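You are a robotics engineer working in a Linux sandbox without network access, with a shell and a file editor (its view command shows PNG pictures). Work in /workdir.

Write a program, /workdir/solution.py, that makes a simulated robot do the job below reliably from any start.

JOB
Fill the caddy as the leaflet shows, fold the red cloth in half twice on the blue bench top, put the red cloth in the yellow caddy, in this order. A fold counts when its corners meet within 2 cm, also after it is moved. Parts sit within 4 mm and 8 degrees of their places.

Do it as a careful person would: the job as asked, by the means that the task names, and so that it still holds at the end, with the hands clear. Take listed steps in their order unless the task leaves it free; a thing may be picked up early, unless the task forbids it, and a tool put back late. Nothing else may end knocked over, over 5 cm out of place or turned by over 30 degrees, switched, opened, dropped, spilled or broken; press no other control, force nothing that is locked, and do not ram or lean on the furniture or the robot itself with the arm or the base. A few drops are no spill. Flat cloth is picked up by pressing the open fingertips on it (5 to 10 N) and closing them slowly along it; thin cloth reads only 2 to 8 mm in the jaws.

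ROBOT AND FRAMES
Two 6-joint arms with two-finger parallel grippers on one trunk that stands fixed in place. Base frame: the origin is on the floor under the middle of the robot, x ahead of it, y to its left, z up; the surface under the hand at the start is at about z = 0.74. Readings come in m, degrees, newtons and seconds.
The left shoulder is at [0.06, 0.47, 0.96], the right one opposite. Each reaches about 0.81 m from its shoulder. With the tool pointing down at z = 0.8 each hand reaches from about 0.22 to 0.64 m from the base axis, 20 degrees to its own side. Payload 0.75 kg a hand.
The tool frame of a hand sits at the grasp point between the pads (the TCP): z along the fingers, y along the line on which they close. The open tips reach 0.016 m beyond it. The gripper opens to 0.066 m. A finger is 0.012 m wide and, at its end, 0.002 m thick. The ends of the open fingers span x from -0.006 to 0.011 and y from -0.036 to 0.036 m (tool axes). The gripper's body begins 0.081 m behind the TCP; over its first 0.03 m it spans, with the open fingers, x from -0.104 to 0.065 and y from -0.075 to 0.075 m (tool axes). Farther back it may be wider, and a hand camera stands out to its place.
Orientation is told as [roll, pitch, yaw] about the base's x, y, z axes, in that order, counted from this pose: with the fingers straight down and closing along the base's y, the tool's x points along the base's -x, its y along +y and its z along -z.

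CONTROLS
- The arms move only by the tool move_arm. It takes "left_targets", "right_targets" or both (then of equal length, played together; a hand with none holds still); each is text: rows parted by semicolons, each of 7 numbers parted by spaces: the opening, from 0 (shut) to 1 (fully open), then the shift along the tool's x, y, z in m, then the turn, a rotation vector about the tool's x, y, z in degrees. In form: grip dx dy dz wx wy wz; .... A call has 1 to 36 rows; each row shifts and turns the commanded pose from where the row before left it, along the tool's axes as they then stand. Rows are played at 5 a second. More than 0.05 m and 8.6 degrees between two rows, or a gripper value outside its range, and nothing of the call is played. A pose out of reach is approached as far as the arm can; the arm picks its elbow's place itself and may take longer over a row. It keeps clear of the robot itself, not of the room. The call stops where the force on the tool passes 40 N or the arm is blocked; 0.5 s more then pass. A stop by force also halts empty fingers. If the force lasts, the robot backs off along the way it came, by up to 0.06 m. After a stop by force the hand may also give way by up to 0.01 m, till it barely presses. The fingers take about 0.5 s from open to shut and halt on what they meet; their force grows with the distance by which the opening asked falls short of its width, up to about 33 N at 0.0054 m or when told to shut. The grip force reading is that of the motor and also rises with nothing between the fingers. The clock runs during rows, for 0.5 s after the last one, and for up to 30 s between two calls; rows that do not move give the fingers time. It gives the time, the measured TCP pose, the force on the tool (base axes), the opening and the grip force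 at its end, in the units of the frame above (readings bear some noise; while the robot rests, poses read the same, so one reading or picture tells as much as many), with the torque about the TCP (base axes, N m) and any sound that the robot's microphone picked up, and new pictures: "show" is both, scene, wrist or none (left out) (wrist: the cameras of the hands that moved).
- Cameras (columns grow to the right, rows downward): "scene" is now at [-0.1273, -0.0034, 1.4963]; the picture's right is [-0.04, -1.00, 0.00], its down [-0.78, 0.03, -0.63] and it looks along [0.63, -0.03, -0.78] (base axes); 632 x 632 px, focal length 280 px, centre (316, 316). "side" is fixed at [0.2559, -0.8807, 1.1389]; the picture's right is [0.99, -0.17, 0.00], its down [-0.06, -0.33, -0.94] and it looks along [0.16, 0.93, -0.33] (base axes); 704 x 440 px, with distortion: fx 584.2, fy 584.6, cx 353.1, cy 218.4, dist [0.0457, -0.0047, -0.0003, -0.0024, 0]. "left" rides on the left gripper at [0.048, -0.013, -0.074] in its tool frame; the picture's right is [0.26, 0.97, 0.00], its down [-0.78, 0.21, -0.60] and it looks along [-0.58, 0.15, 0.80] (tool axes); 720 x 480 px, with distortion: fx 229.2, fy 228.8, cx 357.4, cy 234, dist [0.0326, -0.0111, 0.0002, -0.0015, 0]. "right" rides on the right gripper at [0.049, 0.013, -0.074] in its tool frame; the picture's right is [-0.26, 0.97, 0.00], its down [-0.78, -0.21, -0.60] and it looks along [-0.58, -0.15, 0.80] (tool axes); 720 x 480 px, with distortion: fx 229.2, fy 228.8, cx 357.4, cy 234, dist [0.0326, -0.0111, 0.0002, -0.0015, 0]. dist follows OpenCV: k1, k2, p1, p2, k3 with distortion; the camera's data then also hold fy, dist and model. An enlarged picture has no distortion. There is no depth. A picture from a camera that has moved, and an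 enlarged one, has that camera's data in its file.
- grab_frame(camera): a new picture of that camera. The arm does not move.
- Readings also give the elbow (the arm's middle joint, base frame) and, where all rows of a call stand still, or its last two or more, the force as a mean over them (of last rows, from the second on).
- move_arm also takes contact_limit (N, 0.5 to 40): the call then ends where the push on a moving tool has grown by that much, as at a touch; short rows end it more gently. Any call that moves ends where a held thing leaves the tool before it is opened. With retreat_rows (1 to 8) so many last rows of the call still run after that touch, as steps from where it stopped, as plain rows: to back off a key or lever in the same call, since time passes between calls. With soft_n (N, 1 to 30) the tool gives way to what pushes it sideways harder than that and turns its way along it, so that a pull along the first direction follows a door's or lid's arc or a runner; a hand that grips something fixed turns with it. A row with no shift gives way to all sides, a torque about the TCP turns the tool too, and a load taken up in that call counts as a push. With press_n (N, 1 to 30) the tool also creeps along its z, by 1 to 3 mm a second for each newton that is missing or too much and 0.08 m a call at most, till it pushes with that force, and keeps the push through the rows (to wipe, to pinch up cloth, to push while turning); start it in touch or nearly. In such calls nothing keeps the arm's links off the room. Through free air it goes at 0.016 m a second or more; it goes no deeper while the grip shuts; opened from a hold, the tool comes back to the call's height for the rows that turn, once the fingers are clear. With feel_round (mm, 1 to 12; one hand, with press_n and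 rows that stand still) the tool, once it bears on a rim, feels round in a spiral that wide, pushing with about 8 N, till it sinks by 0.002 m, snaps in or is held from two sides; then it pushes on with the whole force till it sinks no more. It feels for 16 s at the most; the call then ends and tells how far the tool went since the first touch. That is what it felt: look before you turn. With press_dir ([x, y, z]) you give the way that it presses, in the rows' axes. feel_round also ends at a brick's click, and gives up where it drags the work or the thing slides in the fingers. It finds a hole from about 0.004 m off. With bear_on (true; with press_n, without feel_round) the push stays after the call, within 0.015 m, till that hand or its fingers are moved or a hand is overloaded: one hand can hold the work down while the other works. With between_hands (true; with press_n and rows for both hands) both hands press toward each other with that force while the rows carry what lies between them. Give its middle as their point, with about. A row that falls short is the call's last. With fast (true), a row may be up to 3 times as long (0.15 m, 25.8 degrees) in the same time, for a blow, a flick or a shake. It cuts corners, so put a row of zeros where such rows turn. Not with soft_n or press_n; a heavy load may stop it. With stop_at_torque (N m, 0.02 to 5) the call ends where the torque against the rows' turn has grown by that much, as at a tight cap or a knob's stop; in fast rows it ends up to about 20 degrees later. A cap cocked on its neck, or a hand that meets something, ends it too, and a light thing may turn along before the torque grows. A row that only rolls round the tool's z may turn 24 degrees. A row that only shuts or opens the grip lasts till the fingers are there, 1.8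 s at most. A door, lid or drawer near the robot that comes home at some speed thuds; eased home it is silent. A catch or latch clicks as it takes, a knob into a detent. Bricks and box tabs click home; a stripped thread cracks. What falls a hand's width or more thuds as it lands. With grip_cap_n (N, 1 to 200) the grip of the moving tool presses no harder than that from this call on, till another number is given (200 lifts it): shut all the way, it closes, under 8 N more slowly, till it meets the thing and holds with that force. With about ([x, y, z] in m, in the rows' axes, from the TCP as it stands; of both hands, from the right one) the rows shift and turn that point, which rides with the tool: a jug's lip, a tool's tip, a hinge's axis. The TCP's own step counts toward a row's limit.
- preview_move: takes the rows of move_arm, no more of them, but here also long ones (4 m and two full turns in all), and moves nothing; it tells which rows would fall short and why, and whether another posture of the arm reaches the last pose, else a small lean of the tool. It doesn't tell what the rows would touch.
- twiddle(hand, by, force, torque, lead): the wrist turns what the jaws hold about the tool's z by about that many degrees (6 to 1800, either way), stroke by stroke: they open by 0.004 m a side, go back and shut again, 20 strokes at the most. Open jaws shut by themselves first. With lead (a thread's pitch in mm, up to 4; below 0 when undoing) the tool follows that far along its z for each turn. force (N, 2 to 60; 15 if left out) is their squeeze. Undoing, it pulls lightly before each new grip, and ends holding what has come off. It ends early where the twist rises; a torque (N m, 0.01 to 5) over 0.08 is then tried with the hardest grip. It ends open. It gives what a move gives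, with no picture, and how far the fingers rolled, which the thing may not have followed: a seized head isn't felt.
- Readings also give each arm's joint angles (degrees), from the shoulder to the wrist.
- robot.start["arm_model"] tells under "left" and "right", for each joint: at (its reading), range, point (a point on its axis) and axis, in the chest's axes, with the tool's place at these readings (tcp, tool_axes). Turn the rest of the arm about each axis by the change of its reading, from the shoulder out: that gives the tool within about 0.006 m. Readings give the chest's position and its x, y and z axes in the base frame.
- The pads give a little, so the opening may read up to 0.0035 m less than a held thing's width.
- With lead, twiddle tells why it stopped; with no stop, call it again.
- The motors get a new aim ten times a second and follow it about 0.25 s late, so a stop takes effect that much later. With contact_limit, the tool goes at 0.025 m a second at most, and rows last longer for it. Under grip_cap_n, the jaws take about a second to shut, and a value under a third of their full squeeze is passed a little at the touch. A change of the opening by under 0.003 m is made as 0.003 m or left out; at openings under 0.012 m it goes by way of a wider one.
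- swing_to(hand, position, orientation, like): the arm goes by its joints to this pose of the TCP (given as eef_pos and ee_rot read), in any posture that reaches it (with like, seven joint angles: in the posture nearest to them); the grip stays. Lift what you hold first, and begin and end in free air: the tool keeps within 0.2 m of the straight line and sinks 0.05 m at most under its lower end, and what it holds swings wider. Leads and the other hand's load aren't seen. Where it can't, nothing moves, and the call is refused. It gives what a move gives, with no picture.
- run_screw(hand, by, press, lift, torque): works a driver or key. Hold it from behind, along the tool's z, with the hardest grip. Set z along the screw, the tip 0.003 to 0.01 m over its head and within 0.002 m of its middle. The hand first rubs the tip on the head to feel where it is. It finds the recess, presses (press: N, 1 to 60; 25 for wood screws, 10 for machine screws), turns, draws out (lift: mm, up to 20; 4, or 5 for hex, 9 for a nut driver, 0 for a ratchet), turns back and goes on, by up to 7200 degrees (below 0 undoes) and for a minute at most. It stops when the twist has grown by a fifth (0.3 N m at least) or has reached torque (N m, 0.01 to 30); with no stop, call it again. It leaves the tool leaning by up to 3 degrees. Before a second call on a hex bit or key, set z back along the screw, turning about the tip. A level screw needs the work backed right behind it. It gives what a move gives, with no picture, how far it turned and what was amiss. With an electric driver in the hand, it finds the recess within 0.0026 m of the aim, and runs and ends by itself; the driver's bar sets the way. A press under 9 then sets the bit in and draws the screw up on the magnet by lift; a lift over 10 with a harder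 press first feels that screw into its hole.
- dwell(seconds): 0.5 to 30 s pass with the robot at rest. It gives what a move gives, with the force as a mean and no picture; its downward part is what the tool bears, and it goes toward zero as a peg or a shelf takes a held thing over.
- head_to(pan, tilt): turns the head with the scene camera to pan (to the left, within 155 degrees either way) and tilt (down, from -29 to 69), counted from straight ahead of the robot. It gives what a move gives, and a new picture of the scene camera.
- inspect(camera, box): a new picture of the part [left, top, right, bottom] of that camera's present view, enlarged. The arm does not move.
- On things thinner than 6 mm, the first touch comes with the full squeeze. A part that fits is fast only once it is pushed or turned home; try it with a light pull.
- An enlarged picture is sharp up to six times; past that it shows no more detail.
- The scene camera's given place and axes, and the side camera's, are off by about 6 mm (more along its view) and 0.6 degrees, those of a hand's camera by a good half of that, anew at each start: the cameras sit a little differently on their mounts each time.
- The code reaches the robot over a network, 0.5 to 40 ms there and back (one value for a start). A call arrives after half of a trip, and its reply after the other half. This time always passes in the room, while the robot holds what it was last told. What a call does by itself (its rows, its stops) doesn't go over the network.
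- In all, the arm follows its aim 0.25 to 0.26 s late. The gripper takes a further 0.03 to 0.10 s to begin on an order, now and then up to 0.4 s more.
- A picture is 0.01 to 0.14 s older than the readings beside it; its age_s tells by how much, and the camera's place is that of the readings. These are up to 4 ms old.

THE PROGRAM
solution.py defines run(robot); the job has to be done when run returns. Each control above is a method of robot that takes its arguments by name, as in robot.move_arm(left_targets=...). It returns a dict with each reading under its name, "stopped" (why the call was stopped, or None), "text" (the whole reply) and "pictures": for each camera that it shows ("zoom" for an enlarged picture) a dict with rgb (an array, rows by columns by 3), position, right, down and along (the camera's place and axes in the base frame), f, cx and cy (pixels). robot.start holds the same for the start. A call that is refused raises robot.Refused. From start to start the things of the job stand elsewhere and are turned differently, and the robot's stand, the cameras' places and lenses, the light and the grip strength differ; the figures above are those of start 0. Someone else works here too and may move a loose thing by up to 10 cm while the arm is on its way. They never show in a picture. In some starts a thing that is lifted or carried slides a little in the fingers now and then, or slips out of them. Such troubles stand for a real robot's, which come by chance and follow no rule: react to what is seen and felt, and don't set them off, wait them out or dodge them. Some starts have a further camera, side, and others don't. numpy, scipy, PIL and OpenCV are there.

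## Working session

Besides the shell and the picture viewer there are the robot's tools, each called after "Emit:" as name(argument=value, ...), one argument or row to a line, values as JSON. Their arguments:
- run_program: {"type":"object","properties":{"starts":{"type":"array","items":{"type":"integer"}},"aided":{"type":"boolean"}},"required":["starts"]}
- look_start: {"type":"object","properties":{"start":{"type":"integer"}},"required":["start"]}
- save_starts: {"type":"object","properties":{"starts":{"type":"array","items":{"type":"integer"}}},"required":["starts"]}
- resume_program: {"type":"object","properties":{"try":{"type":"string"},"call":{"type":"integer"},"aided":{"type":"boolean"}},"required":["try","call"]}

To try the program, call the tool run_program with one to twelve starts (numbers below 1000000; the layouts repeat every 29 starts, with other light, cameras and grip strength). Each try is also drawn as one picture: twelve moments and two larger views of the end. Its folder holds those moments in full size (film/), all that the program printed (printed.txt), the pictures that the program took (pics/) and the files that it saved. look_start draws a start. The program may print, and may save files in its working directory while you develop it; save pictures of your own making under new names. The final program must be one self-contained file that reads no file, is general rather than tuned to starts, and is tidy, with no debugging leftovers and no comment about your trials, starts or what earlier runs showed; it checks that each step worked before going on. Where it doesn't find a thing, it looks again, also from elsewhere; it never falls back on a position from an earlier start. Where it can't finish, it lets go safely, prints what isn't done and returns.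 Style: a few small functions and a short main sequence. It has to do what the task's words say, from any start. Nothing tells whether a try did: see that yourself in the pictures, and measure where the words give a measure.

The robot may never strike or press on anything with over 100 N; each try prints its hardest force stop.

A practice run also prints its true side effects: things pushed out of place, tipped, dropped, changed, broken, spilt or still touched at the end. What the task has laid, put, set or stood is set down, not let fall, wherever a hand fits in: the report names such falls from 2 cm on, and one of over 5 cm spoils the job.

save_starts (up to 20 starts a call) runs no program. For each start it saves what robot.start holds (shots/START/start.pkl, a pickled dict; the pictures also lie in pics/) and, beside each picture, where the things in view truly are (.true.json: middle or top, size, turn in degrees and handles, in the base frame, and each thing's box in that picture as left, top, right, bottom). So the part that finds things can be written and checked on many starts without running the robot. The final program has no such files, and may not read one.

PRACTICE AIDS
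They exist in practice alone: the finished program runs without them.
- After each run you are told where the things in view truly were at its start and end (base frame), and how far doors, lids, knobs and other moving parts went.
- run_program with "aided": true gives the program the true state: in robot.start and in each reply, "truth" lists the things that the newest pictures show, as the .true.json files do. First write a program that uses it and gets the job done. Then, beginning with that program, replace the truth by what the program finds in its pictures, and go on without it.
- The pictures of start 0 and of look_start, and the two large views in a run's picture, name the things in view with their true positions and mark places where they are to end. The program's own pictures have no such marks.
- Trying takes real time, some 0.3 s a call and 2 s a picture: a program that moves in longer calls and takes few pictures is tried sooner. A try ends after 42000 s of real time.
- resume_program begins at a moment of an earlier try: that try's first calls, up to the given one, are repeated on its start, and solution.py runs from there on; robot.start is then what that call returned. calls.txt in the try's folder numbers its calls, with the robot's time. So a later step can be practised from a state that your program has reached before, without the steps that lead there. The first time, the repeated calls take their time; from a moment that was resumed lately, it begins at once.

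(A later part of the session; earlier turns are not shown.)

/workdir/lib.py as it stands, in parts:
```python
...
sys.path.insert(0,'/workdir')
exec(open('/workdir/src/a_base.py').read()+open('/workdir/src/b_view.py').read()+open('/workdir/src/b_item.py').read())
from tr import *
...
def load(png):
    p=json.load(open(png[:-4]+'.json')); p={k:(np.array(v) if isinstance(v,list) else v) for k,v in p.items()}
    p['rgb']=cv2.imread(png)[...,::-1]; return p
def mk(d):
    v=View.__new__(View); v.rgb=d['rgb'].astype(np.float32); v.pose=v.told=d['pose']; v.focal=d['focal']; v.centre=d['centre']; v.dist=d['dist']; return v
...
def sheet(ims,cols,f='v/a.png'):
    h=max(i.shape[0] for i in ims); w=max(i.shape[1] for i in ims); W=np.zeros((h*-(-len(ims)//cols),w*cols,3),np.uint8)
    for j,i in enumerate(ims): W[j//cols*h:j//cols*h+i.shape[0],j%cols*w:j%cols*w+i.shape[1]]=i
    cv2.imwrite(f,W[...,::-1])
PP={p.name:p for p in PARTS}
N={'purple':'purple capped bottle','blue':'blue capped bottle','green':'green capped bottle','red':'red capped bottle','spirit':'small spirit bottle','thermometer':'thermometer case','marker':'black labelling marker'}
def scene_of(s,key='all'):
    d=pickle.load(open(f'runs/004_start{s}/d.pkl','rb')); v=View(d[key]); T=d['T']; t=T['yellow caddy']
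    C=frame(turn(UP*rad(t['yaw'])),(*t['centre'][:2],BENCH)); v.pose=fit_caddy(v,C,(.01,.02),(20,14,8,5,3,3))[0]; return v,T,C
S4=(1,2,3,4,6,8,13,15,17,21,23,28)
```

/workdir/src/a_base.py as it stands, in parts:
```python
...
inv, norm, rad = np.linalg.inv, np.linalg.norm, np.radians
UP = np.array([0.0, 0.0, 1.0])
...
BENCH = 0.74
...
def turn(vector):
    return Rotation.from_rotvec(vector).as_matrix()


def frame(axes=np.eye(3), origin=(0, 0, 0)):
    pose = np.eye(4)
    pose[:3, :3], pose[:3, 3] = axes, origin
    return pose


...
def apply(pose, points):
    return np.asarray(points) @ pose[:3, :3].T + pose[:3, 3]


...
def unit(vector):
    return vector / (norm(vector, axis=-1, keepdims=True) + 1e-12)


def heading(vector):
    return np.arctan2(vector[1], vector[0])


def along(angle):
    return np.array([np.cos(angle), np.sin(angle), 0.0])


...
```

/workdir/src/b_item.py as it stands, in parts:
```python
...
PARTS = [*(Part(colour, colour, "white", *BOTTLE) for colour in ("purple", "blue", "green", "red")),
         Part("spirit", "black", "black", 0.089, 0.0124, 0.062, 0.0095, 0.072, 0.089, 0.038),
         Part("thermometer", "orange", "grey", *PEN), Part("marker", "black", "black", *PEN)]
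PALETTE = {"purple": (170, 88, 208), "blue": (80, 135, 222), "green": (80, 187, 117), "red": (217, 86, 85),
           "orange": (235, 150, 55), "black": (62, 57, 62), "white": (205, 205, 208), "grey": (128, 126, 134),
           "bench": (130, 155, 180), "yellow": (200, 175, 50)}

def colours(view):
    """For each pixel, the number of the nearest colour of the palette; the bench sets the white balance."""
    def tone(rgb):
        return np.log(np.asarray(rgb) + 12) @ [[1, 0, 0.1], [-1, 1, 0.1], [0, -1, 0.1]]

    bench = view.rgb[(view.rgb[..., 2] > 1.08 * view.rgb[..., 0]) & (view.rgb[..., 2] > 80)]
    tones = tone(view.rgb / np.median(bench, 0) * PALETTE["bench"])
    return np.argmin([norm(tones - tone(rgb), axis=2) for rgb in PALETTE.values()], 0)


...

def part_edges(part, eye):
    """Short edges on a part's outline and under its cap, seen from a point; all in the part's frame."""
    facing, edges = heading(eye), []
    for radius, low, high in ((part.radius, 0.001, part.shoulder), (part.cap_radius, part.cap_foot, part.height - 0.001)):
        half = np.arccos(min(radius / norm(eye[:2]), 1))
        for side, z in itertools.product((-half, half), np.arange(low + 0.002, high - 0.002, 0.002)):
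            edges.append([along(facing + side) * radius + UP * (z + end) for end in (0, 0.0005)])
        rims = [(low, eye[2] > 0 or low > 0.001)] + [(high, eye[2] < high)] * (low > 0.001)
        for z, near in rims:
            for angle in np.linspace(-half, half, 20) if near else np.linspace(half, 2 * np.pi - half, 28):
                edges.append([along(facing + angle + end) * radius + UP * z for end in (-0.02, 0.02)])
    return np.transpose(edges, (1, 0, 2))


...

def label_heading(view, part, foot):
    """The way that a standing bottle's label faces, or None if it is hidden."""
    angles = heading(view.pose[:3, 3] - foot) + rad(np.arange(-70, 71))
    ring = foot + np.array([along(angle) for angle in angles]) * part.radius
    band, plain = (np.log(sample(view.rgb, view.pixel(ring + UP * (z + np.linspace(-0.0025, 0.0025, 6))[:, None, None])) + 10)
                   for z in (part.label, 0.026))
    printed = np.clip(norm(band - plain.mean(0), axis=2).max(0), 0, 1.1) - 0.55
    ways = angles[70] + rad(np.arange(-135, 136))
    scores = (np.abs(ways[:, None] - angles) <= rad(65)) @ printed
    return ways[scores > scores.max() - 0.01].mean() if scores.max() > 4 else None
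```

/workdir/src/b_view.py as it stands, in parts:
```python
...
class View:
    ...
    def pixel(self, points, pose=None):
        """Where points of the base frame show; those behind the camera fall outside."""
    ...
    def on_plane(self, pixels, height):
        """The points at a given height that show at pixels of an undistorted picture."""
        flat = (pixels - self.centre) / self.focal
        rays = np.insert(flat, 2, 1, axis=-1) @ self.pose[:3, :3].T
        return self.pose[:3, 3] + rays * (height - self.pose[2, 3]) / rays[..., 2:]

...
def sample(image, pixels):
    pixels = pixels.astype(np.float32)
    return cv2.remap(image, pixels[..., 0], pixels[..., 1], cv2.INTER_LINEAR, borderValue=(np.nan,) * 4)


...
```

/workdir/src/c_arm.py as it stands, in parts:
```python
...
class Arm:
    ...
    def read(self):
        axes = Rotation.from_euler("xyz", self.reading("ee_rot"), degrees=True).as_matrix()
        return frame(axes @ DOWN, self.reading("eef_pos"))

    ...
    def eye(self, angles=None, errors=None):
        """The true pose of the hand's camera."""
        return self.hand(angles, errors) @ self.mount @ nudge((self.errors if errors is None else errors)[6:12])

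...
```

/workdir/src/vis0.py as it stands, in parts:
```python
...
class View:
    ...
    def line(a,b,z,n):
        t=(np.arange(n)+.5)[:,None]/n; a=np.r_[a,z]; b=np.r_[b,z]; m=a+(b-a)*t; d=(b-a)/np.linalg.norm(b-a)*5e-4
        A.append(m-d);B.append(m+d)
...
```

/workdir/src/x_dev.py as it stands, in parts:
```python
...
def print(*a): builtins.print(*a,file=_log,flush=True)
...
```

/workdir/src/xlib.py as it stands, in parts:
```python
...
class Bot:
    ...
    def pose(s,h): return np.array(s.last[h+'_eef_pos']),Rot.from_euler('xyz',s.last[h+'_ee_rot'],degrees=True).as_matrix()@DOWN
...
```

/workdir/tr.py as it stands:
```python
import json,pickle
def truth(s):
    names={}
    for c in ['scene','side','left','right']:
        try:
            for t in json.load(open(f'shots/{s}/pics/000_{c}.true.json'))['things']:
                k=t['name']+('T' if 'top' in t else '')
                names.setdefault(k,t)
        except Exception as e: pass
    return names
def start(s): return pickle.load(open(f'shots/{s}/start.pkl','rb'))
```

```bash
cd /workdir; for s in 4 8 40 41 42 43 44 45 46 47; do echo "== $s"; cat runs/017_start$s/log.txt | sed 's/array//'; done
cat > t5.py <<'EOF'
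exec(open('lib.py').read())
ims=[]
for s in (4,8,40,41,42,43,44,45,46,47):
    for d in pickle.load(open(f'runs/017_start{s}/d.pkl','rb')):
        if d['tag']=='label' and PP[d['k']].label:
            v=mk(d); p=PP[d['k']]; foot=d['fit'][:3,3]
            angles = heading(v.pose[:3, 3] - foot) + rad(np.arange(-70, 71))
            ring = foot + np.array([along(a) for a in angles]) * p.radius
            im=np.nan_to_num(sample(v.rgb,v.pixel(ring+UP*np.linspace(.07,.0,71)[:,None,None]))).astype(np.uint8)
            im=np.ascontiguousarray(im)
            if d['truth']:
                t=(d['truth']['yaw']-90-np.degrees(angles[70])+180)%360-180
                cv2.line(im,(int(70+t-65),69),(int(70+t+65),69),(255,0,0),2)
            ims.append(im)
sheet(ims,10)
EOF
python3 t5.py
```

```text
== 4
purple 0.98 0.99 False (([ 1.4,  0.1, -0.3]), 69, 0)
blue 0.95 0.95 True (([ 0.1, -0.3,  1.1]), -1, 0)
green 1.0 0.97 False (([ 0.8,  0.5, -0.5]), -55, 0)
red 0.97 0.96 True (([ 1.1,  0.5, -0.9]), 0, 0)
spirit 0.83 0.75 True (([ 0. ,  1.2, -0.7]), 6, 0)
thermometer 0.64 0.62 True (([ 5.6,  1.7, -3.7]), 174, 0)
marker 0.61 0.72 True (([ 2. ,  0.9, -0.2]), 174, 0)
== 8
purple 0.89 0.96 True (([ 1.4, -1.9, -0.7]), -1, 0)
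blue 1.0 0.99 False (([ 2. , -1.8, -0.9]), 47, 0)
green 1.0 0.97 True (([-0.5, -0.6, -0.4]), 0, 0)
red 0.89 0.92 True (([ 0.4, -1.2,  0.1]), 1, 0)
spirit 1.0 0.78 False (([-0.5, -0.7, -0.8]), -6, 0)
thermometer 0.55 0.78 True (([ 4. ,  1.3, -3.7]), -178, 0)
marker 0.91 0.62 True (([6.9, 2.2, 0.3]), -178, 0)
== 40
purple 0.87 0.94 True (([-0.5, -0.5,  0.6]), 0, 0)
blue 0.95 0.85 True (([ 0.6, -0.9, -0.4]), 2, 0)
green 0.94 0.96 False (([ 1.1,  0.1, -0.5]), 9, 0)
red 0.98 0.96 False (([ 0.8, -0. , -0.2]), -16, 0)
spirit 0.8 0.74 True (([-0.3, -0.4, -2. ]), -4, 0)
thermometer 0.49 0.74 True (([ 4.3,  0.9, -3.7]), -171, 0)
marker 0.72 0.74 True (([ 5.3,  1. , -3.7]), -171, 0)
== 41
purple 1.0 0.88 False (([-0. , -0.2,  0.4]), 81, 0)
blue 0.95 0.82 True (([ 1. , -1.4,  0.6]), 0, 0)
green 0.94 0.78 True (([ 0.3, -0.9,  0. ]), 1, 0)
red 0.99 0.85 True (([ 1.4, -1.5, -0.4]), 0, 0)
spirit 0.93 0.66 True (([ 0.3, -0.9, -1.7]), 5, 0)
thermometer 0.43 0.33 True (([28.1, -6.6, -2.6]), -176, 0)
marker 0.67 0.74 True (([ 3.2,  0. , -3. ]), -176, 0)
== 42
purple 0.95 0.93 True (([ 1.3, -0.9, -1.2]), 0, 0)
blue 0.87 0.91 True (([ 0.6, -0.5, -0.3]), 1, 0)
green 0.97 0.94 True (([ 1. , -0.1, -0.8]), -2, 0)
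red 0.96 0.94 True (([ 1. , -1. , -0.7]), 1, 0)
spirit 0.9 0.8 False (([-1.2,  0.4,  0.2]), -14, 0)
thermometer 0.68 0.76 True (([0.6, 0.3, 0.3]), -178, 0)
marker 0.78 0.71 True (([ 4.9,  1. , -2.6]), -178, 0)
== 43
purple 0.95 0.88 False (([ 0.6, -0.9, -0.2]), 5, 0)
blue 0.84 0.86 True (([ 1. , -1.2, -0.5]), -1, 0)
green 0.64 0.75 True (([ 0.7, -0.8, -0.8]), 51, 0)
red 0.92 0.87 True (([ 1.4, -1.4, -1.3]), 1, 0)
spirit 0.98 0.8 False (([-0.6, -0.2,  0.6]), 23, 0)
thermometer 0.66 0.6 True (([ 4.3, -0.7, -2.6]), -178, 0)
marker 0.59 0.71 True (([ 0.8, -0.3, -0.2]), -178, 0)
== 44
purple 0.77 0.87 True (([-1.3, -0.7,  0.2]), 2, 0)
blue 0.74 0.91 True (([-2.4, -1.4, -0.7]), 0, 0)
green 0.95 0.9 False (([-0.8,  0.1, -0.2]), 64, 0)
red 0.95 0.89 False (([ 0.4, -2. , -1.2]), 13, 0)
spirit 0.81 0.78 True (([-1.9, -0.3, -1.9]), 5, 0)
thermometer 0.45 0.77 True (([ 3.6,  1.3, -5.2]), -172, 0)
marker 0.65 0.7 True (([-0.3,  1.3, -1.6]), -172, 0)
== 45
purple 0.77 0.89 True (([ 1. ,  1.1, -0.7]), 1, 0)
blue 0.88 0.92 False (([ 0.1, -0. , -1.3]), 23, 0)
green 0.83 0.96 True (([ 1.4,  1.1, -0.1]), 1, 0)
red 0.84 0.9 True (([-1.1,  1.6,  1.7]), -1, 0)
spirit 0.75 0.7 False (([-0.5,  1.8, -0.1]), 39, 0)
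thermometer 0.2 0.36 True (([91.9, 90.2, -0.9]), 178, 0)
marker 0.76 0.28 True (([-320.7, -234.4,   -2.3]), 178, 0)
== 46
purple 0.98 0.88 True (([ 0.9, -0.3, -1.3]), -1, 0)
blue 1.0 0.92 False (([ 0.6, -1. , -0.7]), 46, 0)
green 0.84 0.91 True (([ 0.7, -0. , -0.5]), 0, 0)
red 0.95 0.87 True (([-0. ,  0.1, -0.1]), 0, 0)
spirit 0.85 0.81 True (([ 1.5,  0.4, -2.4]), 3, 0)
thermometer 0.57 0.66 True (([ 4. , -0.7, -2. ]), 180, 0)
marker 0.74 0.71 True (([ 4.3,  0.1, -2.9]), 180, 0)
== 47
purple 0.95 0.64 True (([ 2.8, -0. , -1. ]), -3, 0)
blue 0.98 0.72 False (([1.9, 1.7, 0.6]), 72, 0)
green 1.0 0.69 False (([ 1.2,  4.3, -0.2]), 12, 0)
red 0.9 0.78 True (([ 1.3,  5.2, -0.4]), -1, 0)
spirit 0.85 0.49 True (([-1.7,  6.7,  2.6]), -7, 0)
thermometer 0.43 0.72 True (([ 5.6, -1.6, -5.5]), 178, 0)
marker 0.81 0.62 True (([ 1. , -2.5, -0.7]), 178, 0)
```

View /workdir/v/a.png

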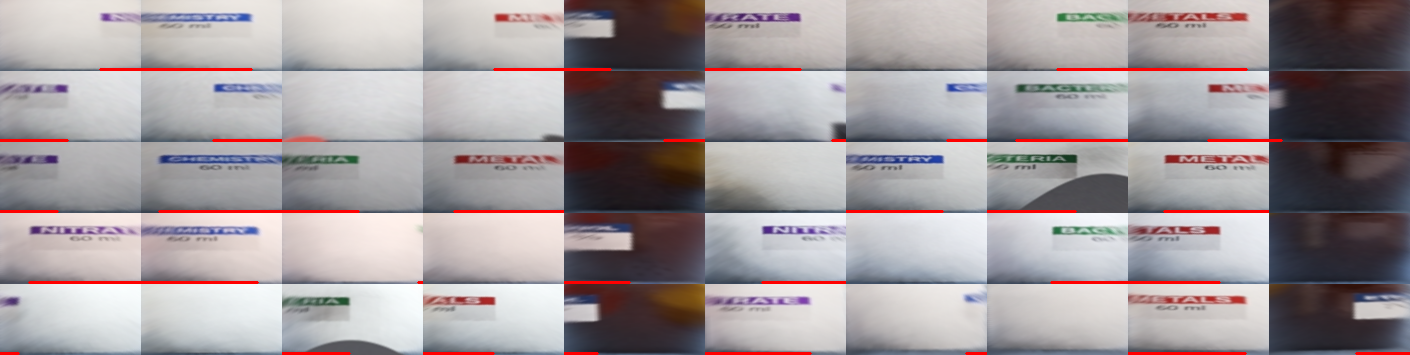

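```bash
cd /workdir; cat > t6.py <<'EOF'
exec(open('lib.py').read())
ims=[]
for s in (41,45,47):
    d=pickle.load(open(f'runs/017_start{s}/d.pkl','rb'))[-1]; v=mk(d)
    t=colours(v); ims+= [d['rgb'], np.array(list(PALETTE.values()),np.uint8)[t]]
    for n in ('thermometer','marker'):
        c=apply(d['G'],d['T'][N[n]]['centre']); px=v.pixel(c+UP*np.array([-.03,0,.05])[:,None]); print(s,n,px.round().tolist(),[v.rgb[int(y),int(x)].tolist() for x,y in px])
sheet([ims[i] for i in (0,2,4,1,3,5)],3)
EOF
python3 t6.py
```

```text
41 thermometer [[146.0, 236.0], [149.0, 225.0], [153.0, 205.0]] [[88.0, 93.0, 106.0], [78.0, 87.0, 106.0], [194.0, 102.0, 31.0]]
41 marker [[123.0, 235.0], [125.0, 224.0], [129.0, 204.0]] [[28.0, 28.0, 33.0], [30.0, 30.0, 36.0], [33.0, 33.0, 38.0]]
45 thermometer [[174.0, 251.0], [176.0, 240.0], [179.0, 220.0]] [[112.0, 114.0, 124.0], [95.0, 104.0, 124.0], [214.0, 112.0, 32.0]]
45 marker [[150.0, 251.0], [151.0, 240.0], [153.0, 221.0]] [[30.0, 30.0, 37.0], [37.0, 37.0, 44.0], [40.0, 36.0, 42.0]]
47 thermometer [[159.0, 248.0], [158.0, 237.0], [157.0, 218.0]] [[112.0, 108.0, 113.0], [117.0, 99.0, 106.0], [207.0, 119.0, 39.0]]
47 marker [[134.0, 249.0], [133.0, 238.0], [132.0, 219.0]] [[35.0, 33.0, 36.0], [37.0, 33.0, 37.0], [43.0, 33.0, 30.0]]
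```

View /workdir/v/a.png

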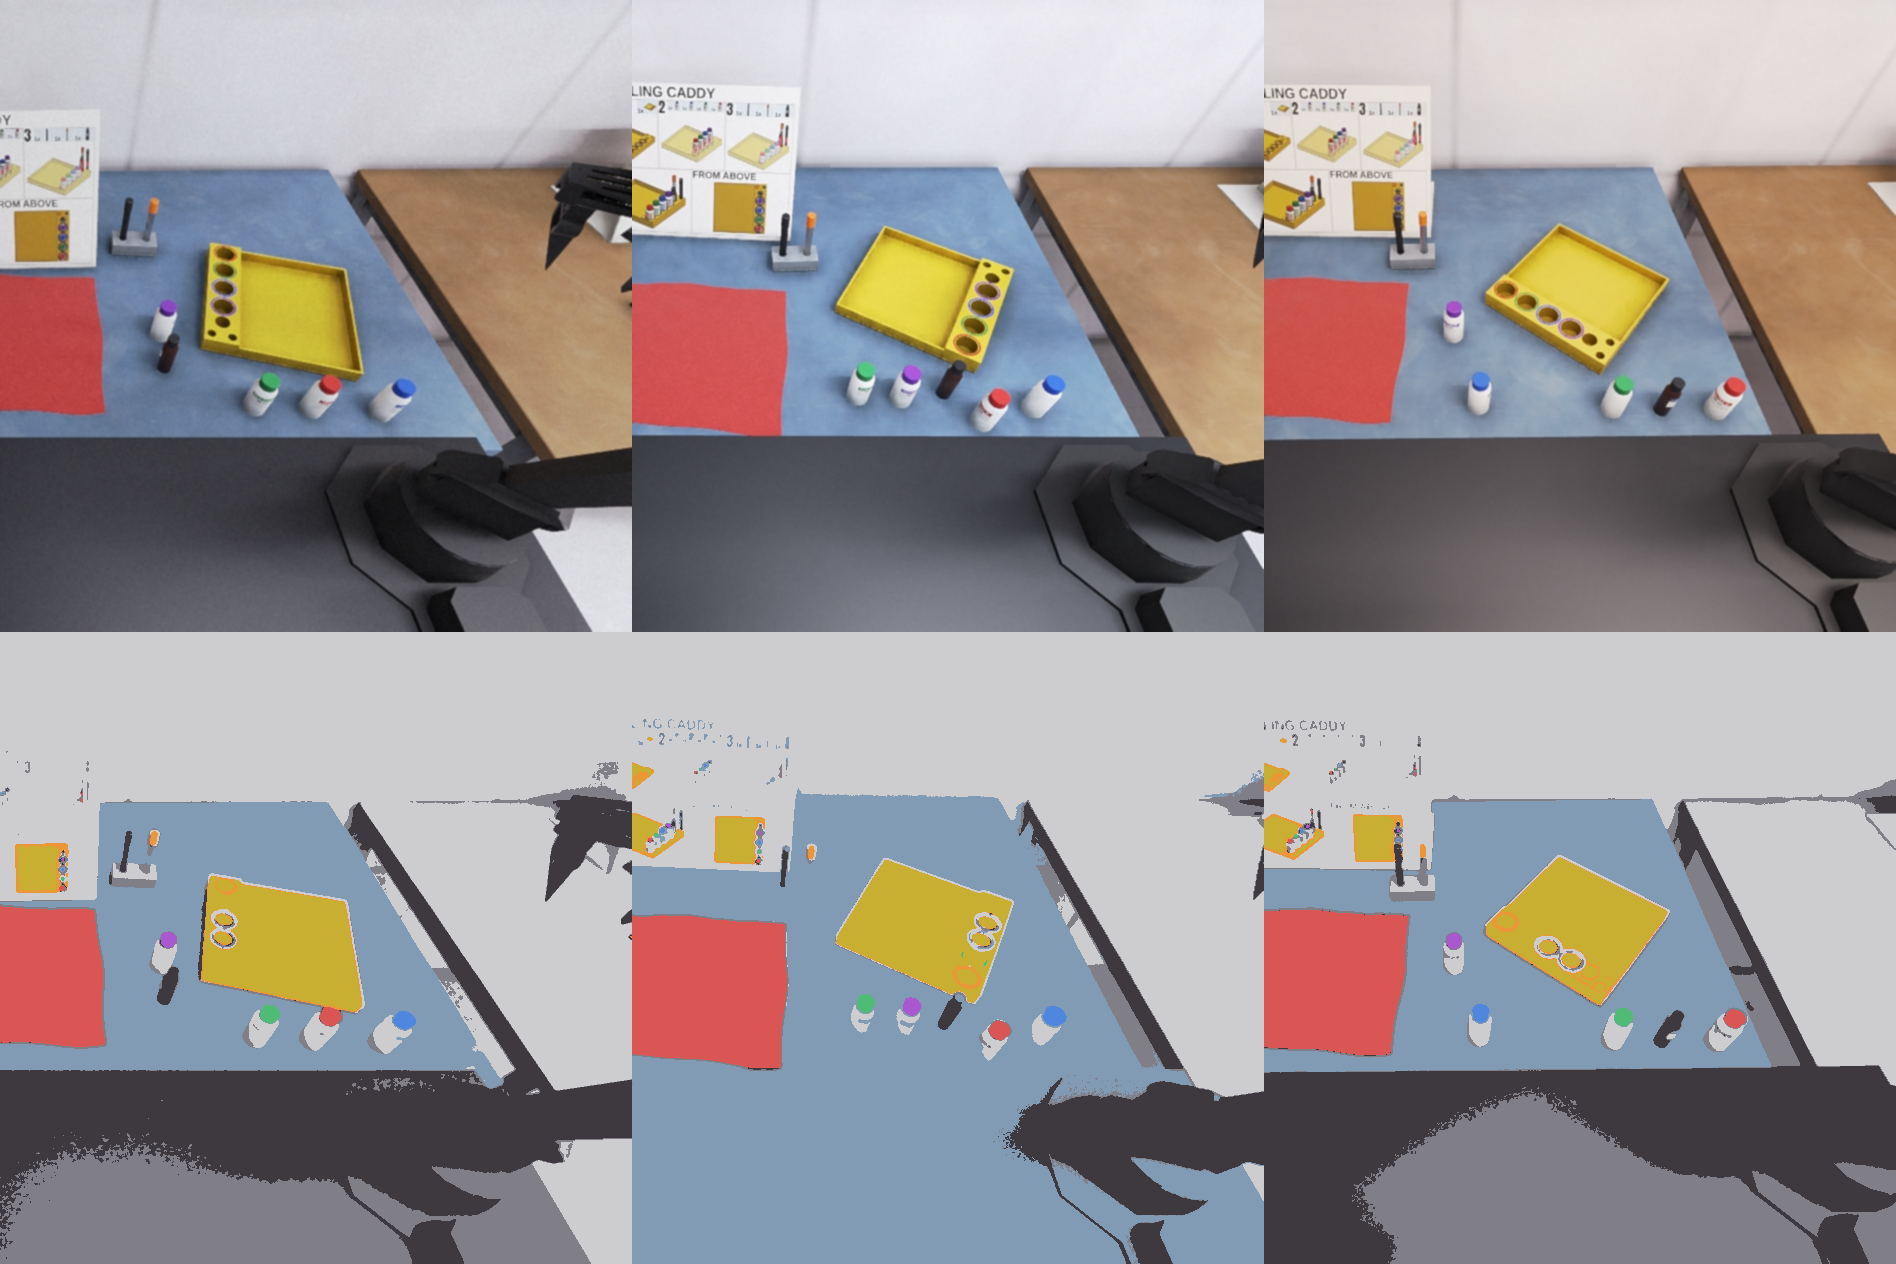

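```bash
cd /workdir; python3 - <<'EOF'
import re
s=open('src/b_item.py').read()
a=s.index('def colours'); b=s.index('def part_edges')
s=s[:a]+'''def colours(view, white):
    """For each pixel, the name of the nearest colour of the palette, given how the bench's colour shows."""
    def tone(rgb):
        return np.log(np.asarray(rgb) + 12) @ [[1, 0, 0.1], [-1, 1, 0.1], [0, -1, 0.1]]

    tones = tone(view.rgb / white * PALETTE["bench"])
    return np.array(list(PALETTE))[np.argmin([norm(tones - tone(rgb), axis=2) for rgb in PALETTE.values()], 0)]


def bench_colour(view, caddy):
    ring = caddy[:3, 3] + [along(angle) * 0.2 for angle in rad(np.arange(0, 360, 3))]
    rgb = sample(view.rgb, view.pixel(ring[None]))[0]
    return np.median(rgb[rgb[:, 2] > 1.1 * rgb[:, 0] + 5], 0)


def coverage(view, mask, poses, heights, widths):
    """For each pose of a part, the share of points at these heights and sideways offsets that fall on the mask."""
    feet, axes = poses[:, None, :3, 3], poses[:, None, :3, 2]
    sides = unit(np.cross(axes, feet - view.pose[:3, 3]))
    height, width = np.array(list(itertools.product(heights, widths))).T[..., None]
    return np.nan_to_num(sample(mask.astype(np.float32), view.pixel(feet + axes * height + sides * width))).mean(1)


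def likeness(view, masks, part, poses):
    """For each pose, how well the colours on and round the part's cap and body fit, from 0 to 1."""
    def share(which, heights, widths):
        return coverage(view, masks[which], poses, heights, widths)

    cap, body = np.linspace(part.cap_foot, part.height, 4), np.linspace(part.height - 0.08, part.cap_foot - 0.025, 5)
    inside, outside = np.array([-0.7, 0, 0.7]), np.array([-1, 1])
    return (share(0, cap, inside * part.cap_radius) * (0.4 + 0.6 * share(1, body, inside * part.radius))
            * (1 - share(0, cap, outside * (part.cap_radius + 0.004)))
            * (1 - share(0, [part.height + 1.5 * part.cap_radius + 0.004], inside * part.cap_radius) / 2)
            * (1 - share(1, body, outside * (part.radius + 0.004))))


def find_part(view, tones, part):
    """The likeliest poses of a part that stands or lies in a scene picture, best first."""
    masks, found = (tones == part.cap, tones == part.body), []
    pixels = np.argwhere(masks[0][::2, ::2])[:, ::-1] * 2
    for axes in [np.eye(3)] + [turn(UP * yaw) @ turn([0, np.pi / 2, 0]) for yaw in rad(np.arange(0, 360, 10))]:
        reach = axes[:, 2] * (part.cap_foot + part.height) / 2
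        feet = view.on_plane(pixels, BENCH + 0.002 + max(reach[2], part.radius)) - reach
        feet = feet[(feet[:, 0] > 0.17) & (feet[:, 0] < 0.8)][:30000]
        if len(feet):
            poses = np.tile(frame(axes), (len(feet), 1, 1))
            poses[:, :3, 3] = feet
            scores = likeness(view, masks, part, poses) * (1 if axes[2, 2] > 0.5 else 0.5)
            for _ in range(3):
                found.append((scores.max(), poses[scores.argmax()]))
                scores = scores * (norm(feet - feet[scores.argmax()], axis=1) > 0.03)
    return [(score, pose) for score, pose in sorted(found, key=lambda fit: -fit[0])[:4] if score > 0.25]


'''+s[b:]
a=s.index('def label_heading')
s=s[:a]+'''def label_heading(view, part, foot):
    """The way that a standing bottle's label faces, or None if it is hidden."""
    angles = heading(view.pose[:3, 3] - foot) + rad(np.arange(-70, 71))
    ring = foot + np.array([along(angle) for angle in angles]) * part.radius
    band, plain = (sample(view.rgb, view.pixel(ring + UP * (z + np.linspace(-0.0025, 0.0025, 6))[:, None, None]))
                   for z in (part.label, 0.0635))
    printed = np.nan_to_num(norm(band - plain.mean(0), axis=2).max(0) / (np.maximum(band, plain).mean() + 40))
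    level = max(0.5 * np.percentile(printed, 92), 0.22)
    ways = angles[70] + rad(np.arange(-135, 136))
    scores = (np.abs(ways[:, None] - angles) <= rad(65)) @ np.clip(printed / level - 1, -0.5, 0.5)
    return ways[scores > scores.max() - 0.01].mean() if scores.max() > 6 else None
'''
open('src/b_item.py','w').write(s)
EOF
cat > t6.py <<'EOF'
exec(open('lib.py').read())
import sys
if len(sys.argv)>1: PALETTE['grey']=eval(sys.argv[1])
def sets():
    for s in (4,8,40,41,42,43,44,45,46,47):
        d=pickle.load(open(f'runs/017_start{s}/d.pkl','rb'))[-1]; yield s,mk(d),{k:apply(d['G'],t['centre']) for k,t in d['T'].items() if 'centre' in t},d['caddy']
    for s in S4:
        v,T,C=scene_of(s); yield s,v,{k:np.array(t['centre']) for k,t in T.items() if 'centre' in t},C
for s,v,T,C in sets():
    w=bench_colour(v,C); t=colours(v,w); out=[]
    for p in PARTS:
        f=find_part(v,t,p); e=[norm(apply(P,UP*p.height/2)-T[N[p.name]]) for _,P in f]
        out.append('%s %.2f/%d|%.2f'%(p.name[:2],f[0][0],e[0]*1e3,max([sc for (sc,_),x in zip(f,e) if x>.06]+[0])) if f else p.name[:2]+' --')
    print(s,w.round(),*out)
EOF
python3 t6.py "(120,124,138)"
cat > t7.py <<'EOF'
exec(open('lib.py').read())
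for s in (4,8,40,41,42,43,44,45,46,47):
    out=[]
    for d in pickle.load(open(f'runs/017_start{s}/d.pkl','rb')):
        if d['tag']=='label' and PP[d['k']].label:
            v=mk(d); p=PP[d['k']]; foot=d['fit'][:3,3]; w=label_heading(v,p,foot)
            t=(d['truth']['yaw']-90-np.degrees(heading(v.pose[:3,3]-foot))+180)%360-180
            out.append('%s(%d) %s'%(p.name[:2],t,None if w is None else round((np.degrees(w)-d['truth']['yaw']+90+180)%360-180)))
    print(s,*out)
EOF
python3 t7.py
```

```text
4 [130. 152. 174.] pu 1.00/3|0.00 bl 0.96/2|0.28 gr 1.00/2|0.00 re 1.00/2|0.26 sp 0.79/2|0.53 th 0.47/3|0.33 ma 0.67/3|0.58
8 [124. 140. 160.] pu 0.92/3|0.34 bl 1.00/2|0.00 gr 1.00/3|0.00 re 0.98/3|0.28 sp 1.00/2|0.54 th 0.49/4|0.32 ma 0.88/3|0.49
40 [133. 156. 176.] pu 0.90/2|0.00 bl 0.93/3|0.00 gr 0.94/3|0.26 re 0.98/3|0.34 sp 0.82/9|0.54 th 0.42/6|0.31 ma 0.67/5|0.64
41 [108. 128. 162.] pu 1.00/3|0.00 bl 0.96/6|0.00 gr 0.97/2|0.26 re 1.00/4|0.25 sp 0.97/5|0.51 th 0.64/7|0.42 ma 0.65/3|0.38
42 [101. 121. 142.] pu 0.96/3|0.00 bl 0.88/3|0.00 gr 0.96/3|0.00 re 0.99/3|0.00 sp 0.90/5|0.56 th 0.58/4|0.33 ma 0.82/5|0.37
43 [120. 145. 170.] pu 1.00/2|0.00 bl 0.89/3|0.00 gr 0.80/3|0.00 re 1.00/2|0.00 sp 0.98/3|0.52 th 0.66/4|0.29 ma 0.67/4|0.49
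44 [153. 167. 184.] pu 0.80/3|0.00 bl 0.74/3|0.00 gr 0.96/5|0.00 re 0.96/2|0.00 sp 0.75/7|0.49 th 0.41/3|0.33 ma 0.64/313|0.64
45 [126. 156. 192.] pu 0.94/2|0.00 bl 0.98/3|0.00 gr 1.00/3|0.00 re 0.91/4|0.00 sp 0.83/4|0.48 th 0.72/4|0.40 ma 0.65/6|0.64
46 [134. 163. 193.] pu 0.98/3|0.00 bl 1.00/2|0.00 gr 0.91/3|0.00 re 1.00/2|0.25 sp 0.94/7|0.53 th 0.65/4|0.39 ma 0.84/4|0.61
47 [134. 154. 176.] pu 0.96/2|0.00 bl 0.99/3|0.00 gr 1.00/4|0.00 re 0.99/5|0.00 sp 0.87/9|0.55 th 0.37/3|0.29 ma 0.87/8|0.73
1 [148. 178. 199.] pu -- bl 0.88/4|0.00 gr 0.87/2|0.00 re 1.00/3|0.00 sp 0.96/1|0.56 th 0.85/5|0.50 ma 1.00/3|0.69
2 [141. 170. 194.] pu 1.00/4|0.35 bl 1.00/6|0.00 gr 1.00/3|0.33 re 1.00/3|0.36 sp 0.75/2|0.60 th 0.87/4|0.42 ma 1.00/3|0.61
3 [147. 177. 193.] pu 1.00/2|0.33 bl 0.90/2|0.00 gr 0.87/3|0.00 re 0.99/3|0.00 sp 1.00/3|0.61 th 0.88/8|0.28 ma 0.99/5|0.63
4 [132. 155. 176.] pu 1.00/4|0.00 bl 0.93/5|0.26 gr 1.00/3|0.00 re 0.99/3|0.28 sp 0.87/5|0.58 th 0.62/6|0.37 ma 0.94/5|0.68
6 [133. 158. 180.] pu -- bl 0.91/3|0.00 gr 1.00/4|0.00 re 1.00/4|0.00 sp 0.73/5|0.61 th 0.66/2|0.33 ma 0.96/4|0.46
8 [130. 146. 163.] pu 0.94/3|0.35 bl 1.00/5|0.00 gr 1.00/2|0.00 re 0.97/6|0.00 sp 1.00/2|0.56 th 0.70/2|0.32 ma 0.92/6|0.49
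13 [114. 153. 188.] pu 0.97/3|0.00 bl 0.91/3|0.00 gr 1.00/4|0.00 re 1.00/3|0.00 sp 0.84/10|0.52 th 0.74/5|0.32 ma 0.99/2|0.50
15 [111. 135. 166.] pu 0.90/2|0.00 bl 0.86/4|0.00 gr 1.00/3|0.27 re 1.00/5|0.00 sp 0.91/3|0.61 th 0.85/3|0.44 ma 0.86/4|0.60
17 [108. 117. 126.] pu 1.00/3|0.00 bl 1.00/2|0.00 gr 0.95/3|0.00 re 1.00/3|0.26 sp 0.80/10|0.54 th 0.43/10|0.29 ma 0.98/3|0.54
21 [126. 153. 172.] pu 1.00/3|0.00 bl -- gr 1.00/2|0.00 re 0.99/4|0.00 sp 0.92/8|0.57 th 1.00/4|0.46 ma 1.00/7|0.58
23 [134. 160. 180.] pu 0.96/3|0.28 bl 0.95/3|0.00 gr 1.00/5|0.00 re -- sp 0.98/6|0.61 th 0.90/5|0.40 ma 0.92/5|0.64
28 [131. 167. 201.] pu 1.00/5|0.00 bl 0.84/3|0.00 gr 0.95/6|0.32 re 1.00/3|0.00 sp 1.00/2|0.59 th 0.67/3|0.39 ma 1.00/3|0.52
4 pu(95) 0 bl(-24) -1 gr(-147) None re(66) 0 sp(-88) 1
8 pu(-39) -1 bl(172) None gr(65) 0 re(-16) 0 sp(-161) -108
40 pu(-67) -1 bl(67) 0 gr(179) None re(-157) None sp(95) -2
41 pu(122) -1 bl(96) 0 gr(24) -1 re(75) 0 sp(-122) 3
42 pu(-77) 0 bl(13) 1 gr(-58) -1 re(26) 1 sp(-167) -110
43 pu(-142) None bl(-38) -1 gr(-46) 0 re(31) 1 sp(-179) -111
44 pu(24) 0 bl(-18) -1 gr(131) None re(-146) None sp(-69) 1
45 pu(52) -1 bl(-152) None gr(59) 0 re(-43) -1 sp(179) None
46 pu(-116) 0 bl(175) None gr(-67) -1 re(-64) 0 sp(-101) 1
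47 pu(-29) -1 bl(115) -2 gr(-158) None re(-17) 0 sp(82) -3
```

```bash
cd /workdir; python3 - <<'EOF'
s=open('src/b_item.py').read()
s=s.replace('"grey": (128, 126, 134)','"grey": (120, 124, 138)')
s=s.replace('''    band, plain = (sample(view.rgb, view.pixel(ring + UP * (z + np.linspace(-0.0025, 0.0025, 6))[:, None, None]))
                   for z in (part.label, 0.0635))
    printed = np.nan_to_num(norm(band - plain.mean(0), axis=2).max(0) / (np.maximum(band, plain).mean() + 40))
    level = max(0.5 * np.percentile(printed, 92), 0.22)''','''    rows = UP * np.linspace(-0.0025, 0.0025, 6)[:, None, None]
    band, plain = (sample(view.rgb.min(2), view.pixel(ring + rows + UP * z)) for z in (part.label, 0.0635))
    printed = np.nan_to_num(np.abs(band - plain.mean(0)).max(0) / (np.maximum(band, plain).mean() + 40))
    level = max(0.5 * np.percentile(printed, 92), 0.17)''')
open('src/b_item.py','w').write(s)
EOF
python3 t7.py
```

```text
4 pu(95) 0 bl(-24) -1 gr(-147) None re(66) 0 sp(-88) 1
8 pu(-39) -1 bl(172) None gr(65) 0 re(-16) 0 sp(-161) None
40 pu(-67) -1 bl(67) 0 gr(179) None re(-157) None sp(95) -2
41 pu(122) -1 bl(96) 0 gr(24) -1 re(75) 0 sp(-122) 3
42 pu(-77) 0 bl(13) 1 gr(-58) -1 re(26) 1 sp(-167) 59
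43 pu(-142) None bl(-38) -1 gr(-46) 0 re(31) 1 sp(-179) None
44 pu(24) 0 bl(-18) -1 gr(131) None re(-146) None sp(-69) 1
45 pu(52) 0 bl(-152) None gr(59) 0 re(-43) -1 sp(179) None
46 pu(-116) 0 bl(175) None gr(-67) -1 re(-64) 0 sp(-101) 1
47 pu(-29) -1 bl(115) -2 gr(-158) None re(-17) 0 sp(82) -3
```

```bash
cd /workdir; python3 - <<'EOF'
s=open('src/b_item.py').read()
s=s.replace('''.max(0) / (np.maximum(band, plain).mean() + 40))
    level = max(0.5 * np.percentile(printed, 92), 0.17)''','''.max(0))
    level = max(0.5 * np.percentile(printed, 92), 30)''')
open('src/b_item.py','w').write(s)
EOF
python3 t7.py
```

```text
4 pu(95) 0 bl(-24) -1 gr(-147) None re(66) 0 sp(-88) 1
8 pu(-39) -1 bl(172) None gr(65) 0 re(-16) 0 sp(-161) None
40 pu(-67) -1 bl(67) 0 gr(179) None re(-157) None sp(95) -2
41 pu(122) -2 bl(96) 0 gr(24) -1 re(75) 0 sp(-122) 3
42 pu(-77) 0 bl(13) 1 gr(-58) -1 re(26) 1 sp(-167) None
43 pu(-142) None bl(-38) -1 gr(-46) 0 re(31) 1 sp(-179) None
44 pu(24) 0 bl(-18) -1 gr(131) None re(-146) None sp(-69) 1
45 pu(52) 0 bl(-152) None gr(59) 0 re(-43) -1 sp(179) None
46 pu(-116) 0 bl(175) None gr(-67) -1 re(-64) 0 sp(-101) 1
47 pu(-29) -1 bl(115) -2 gr(-158) None re(-17) 0 sp(82) -3
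```

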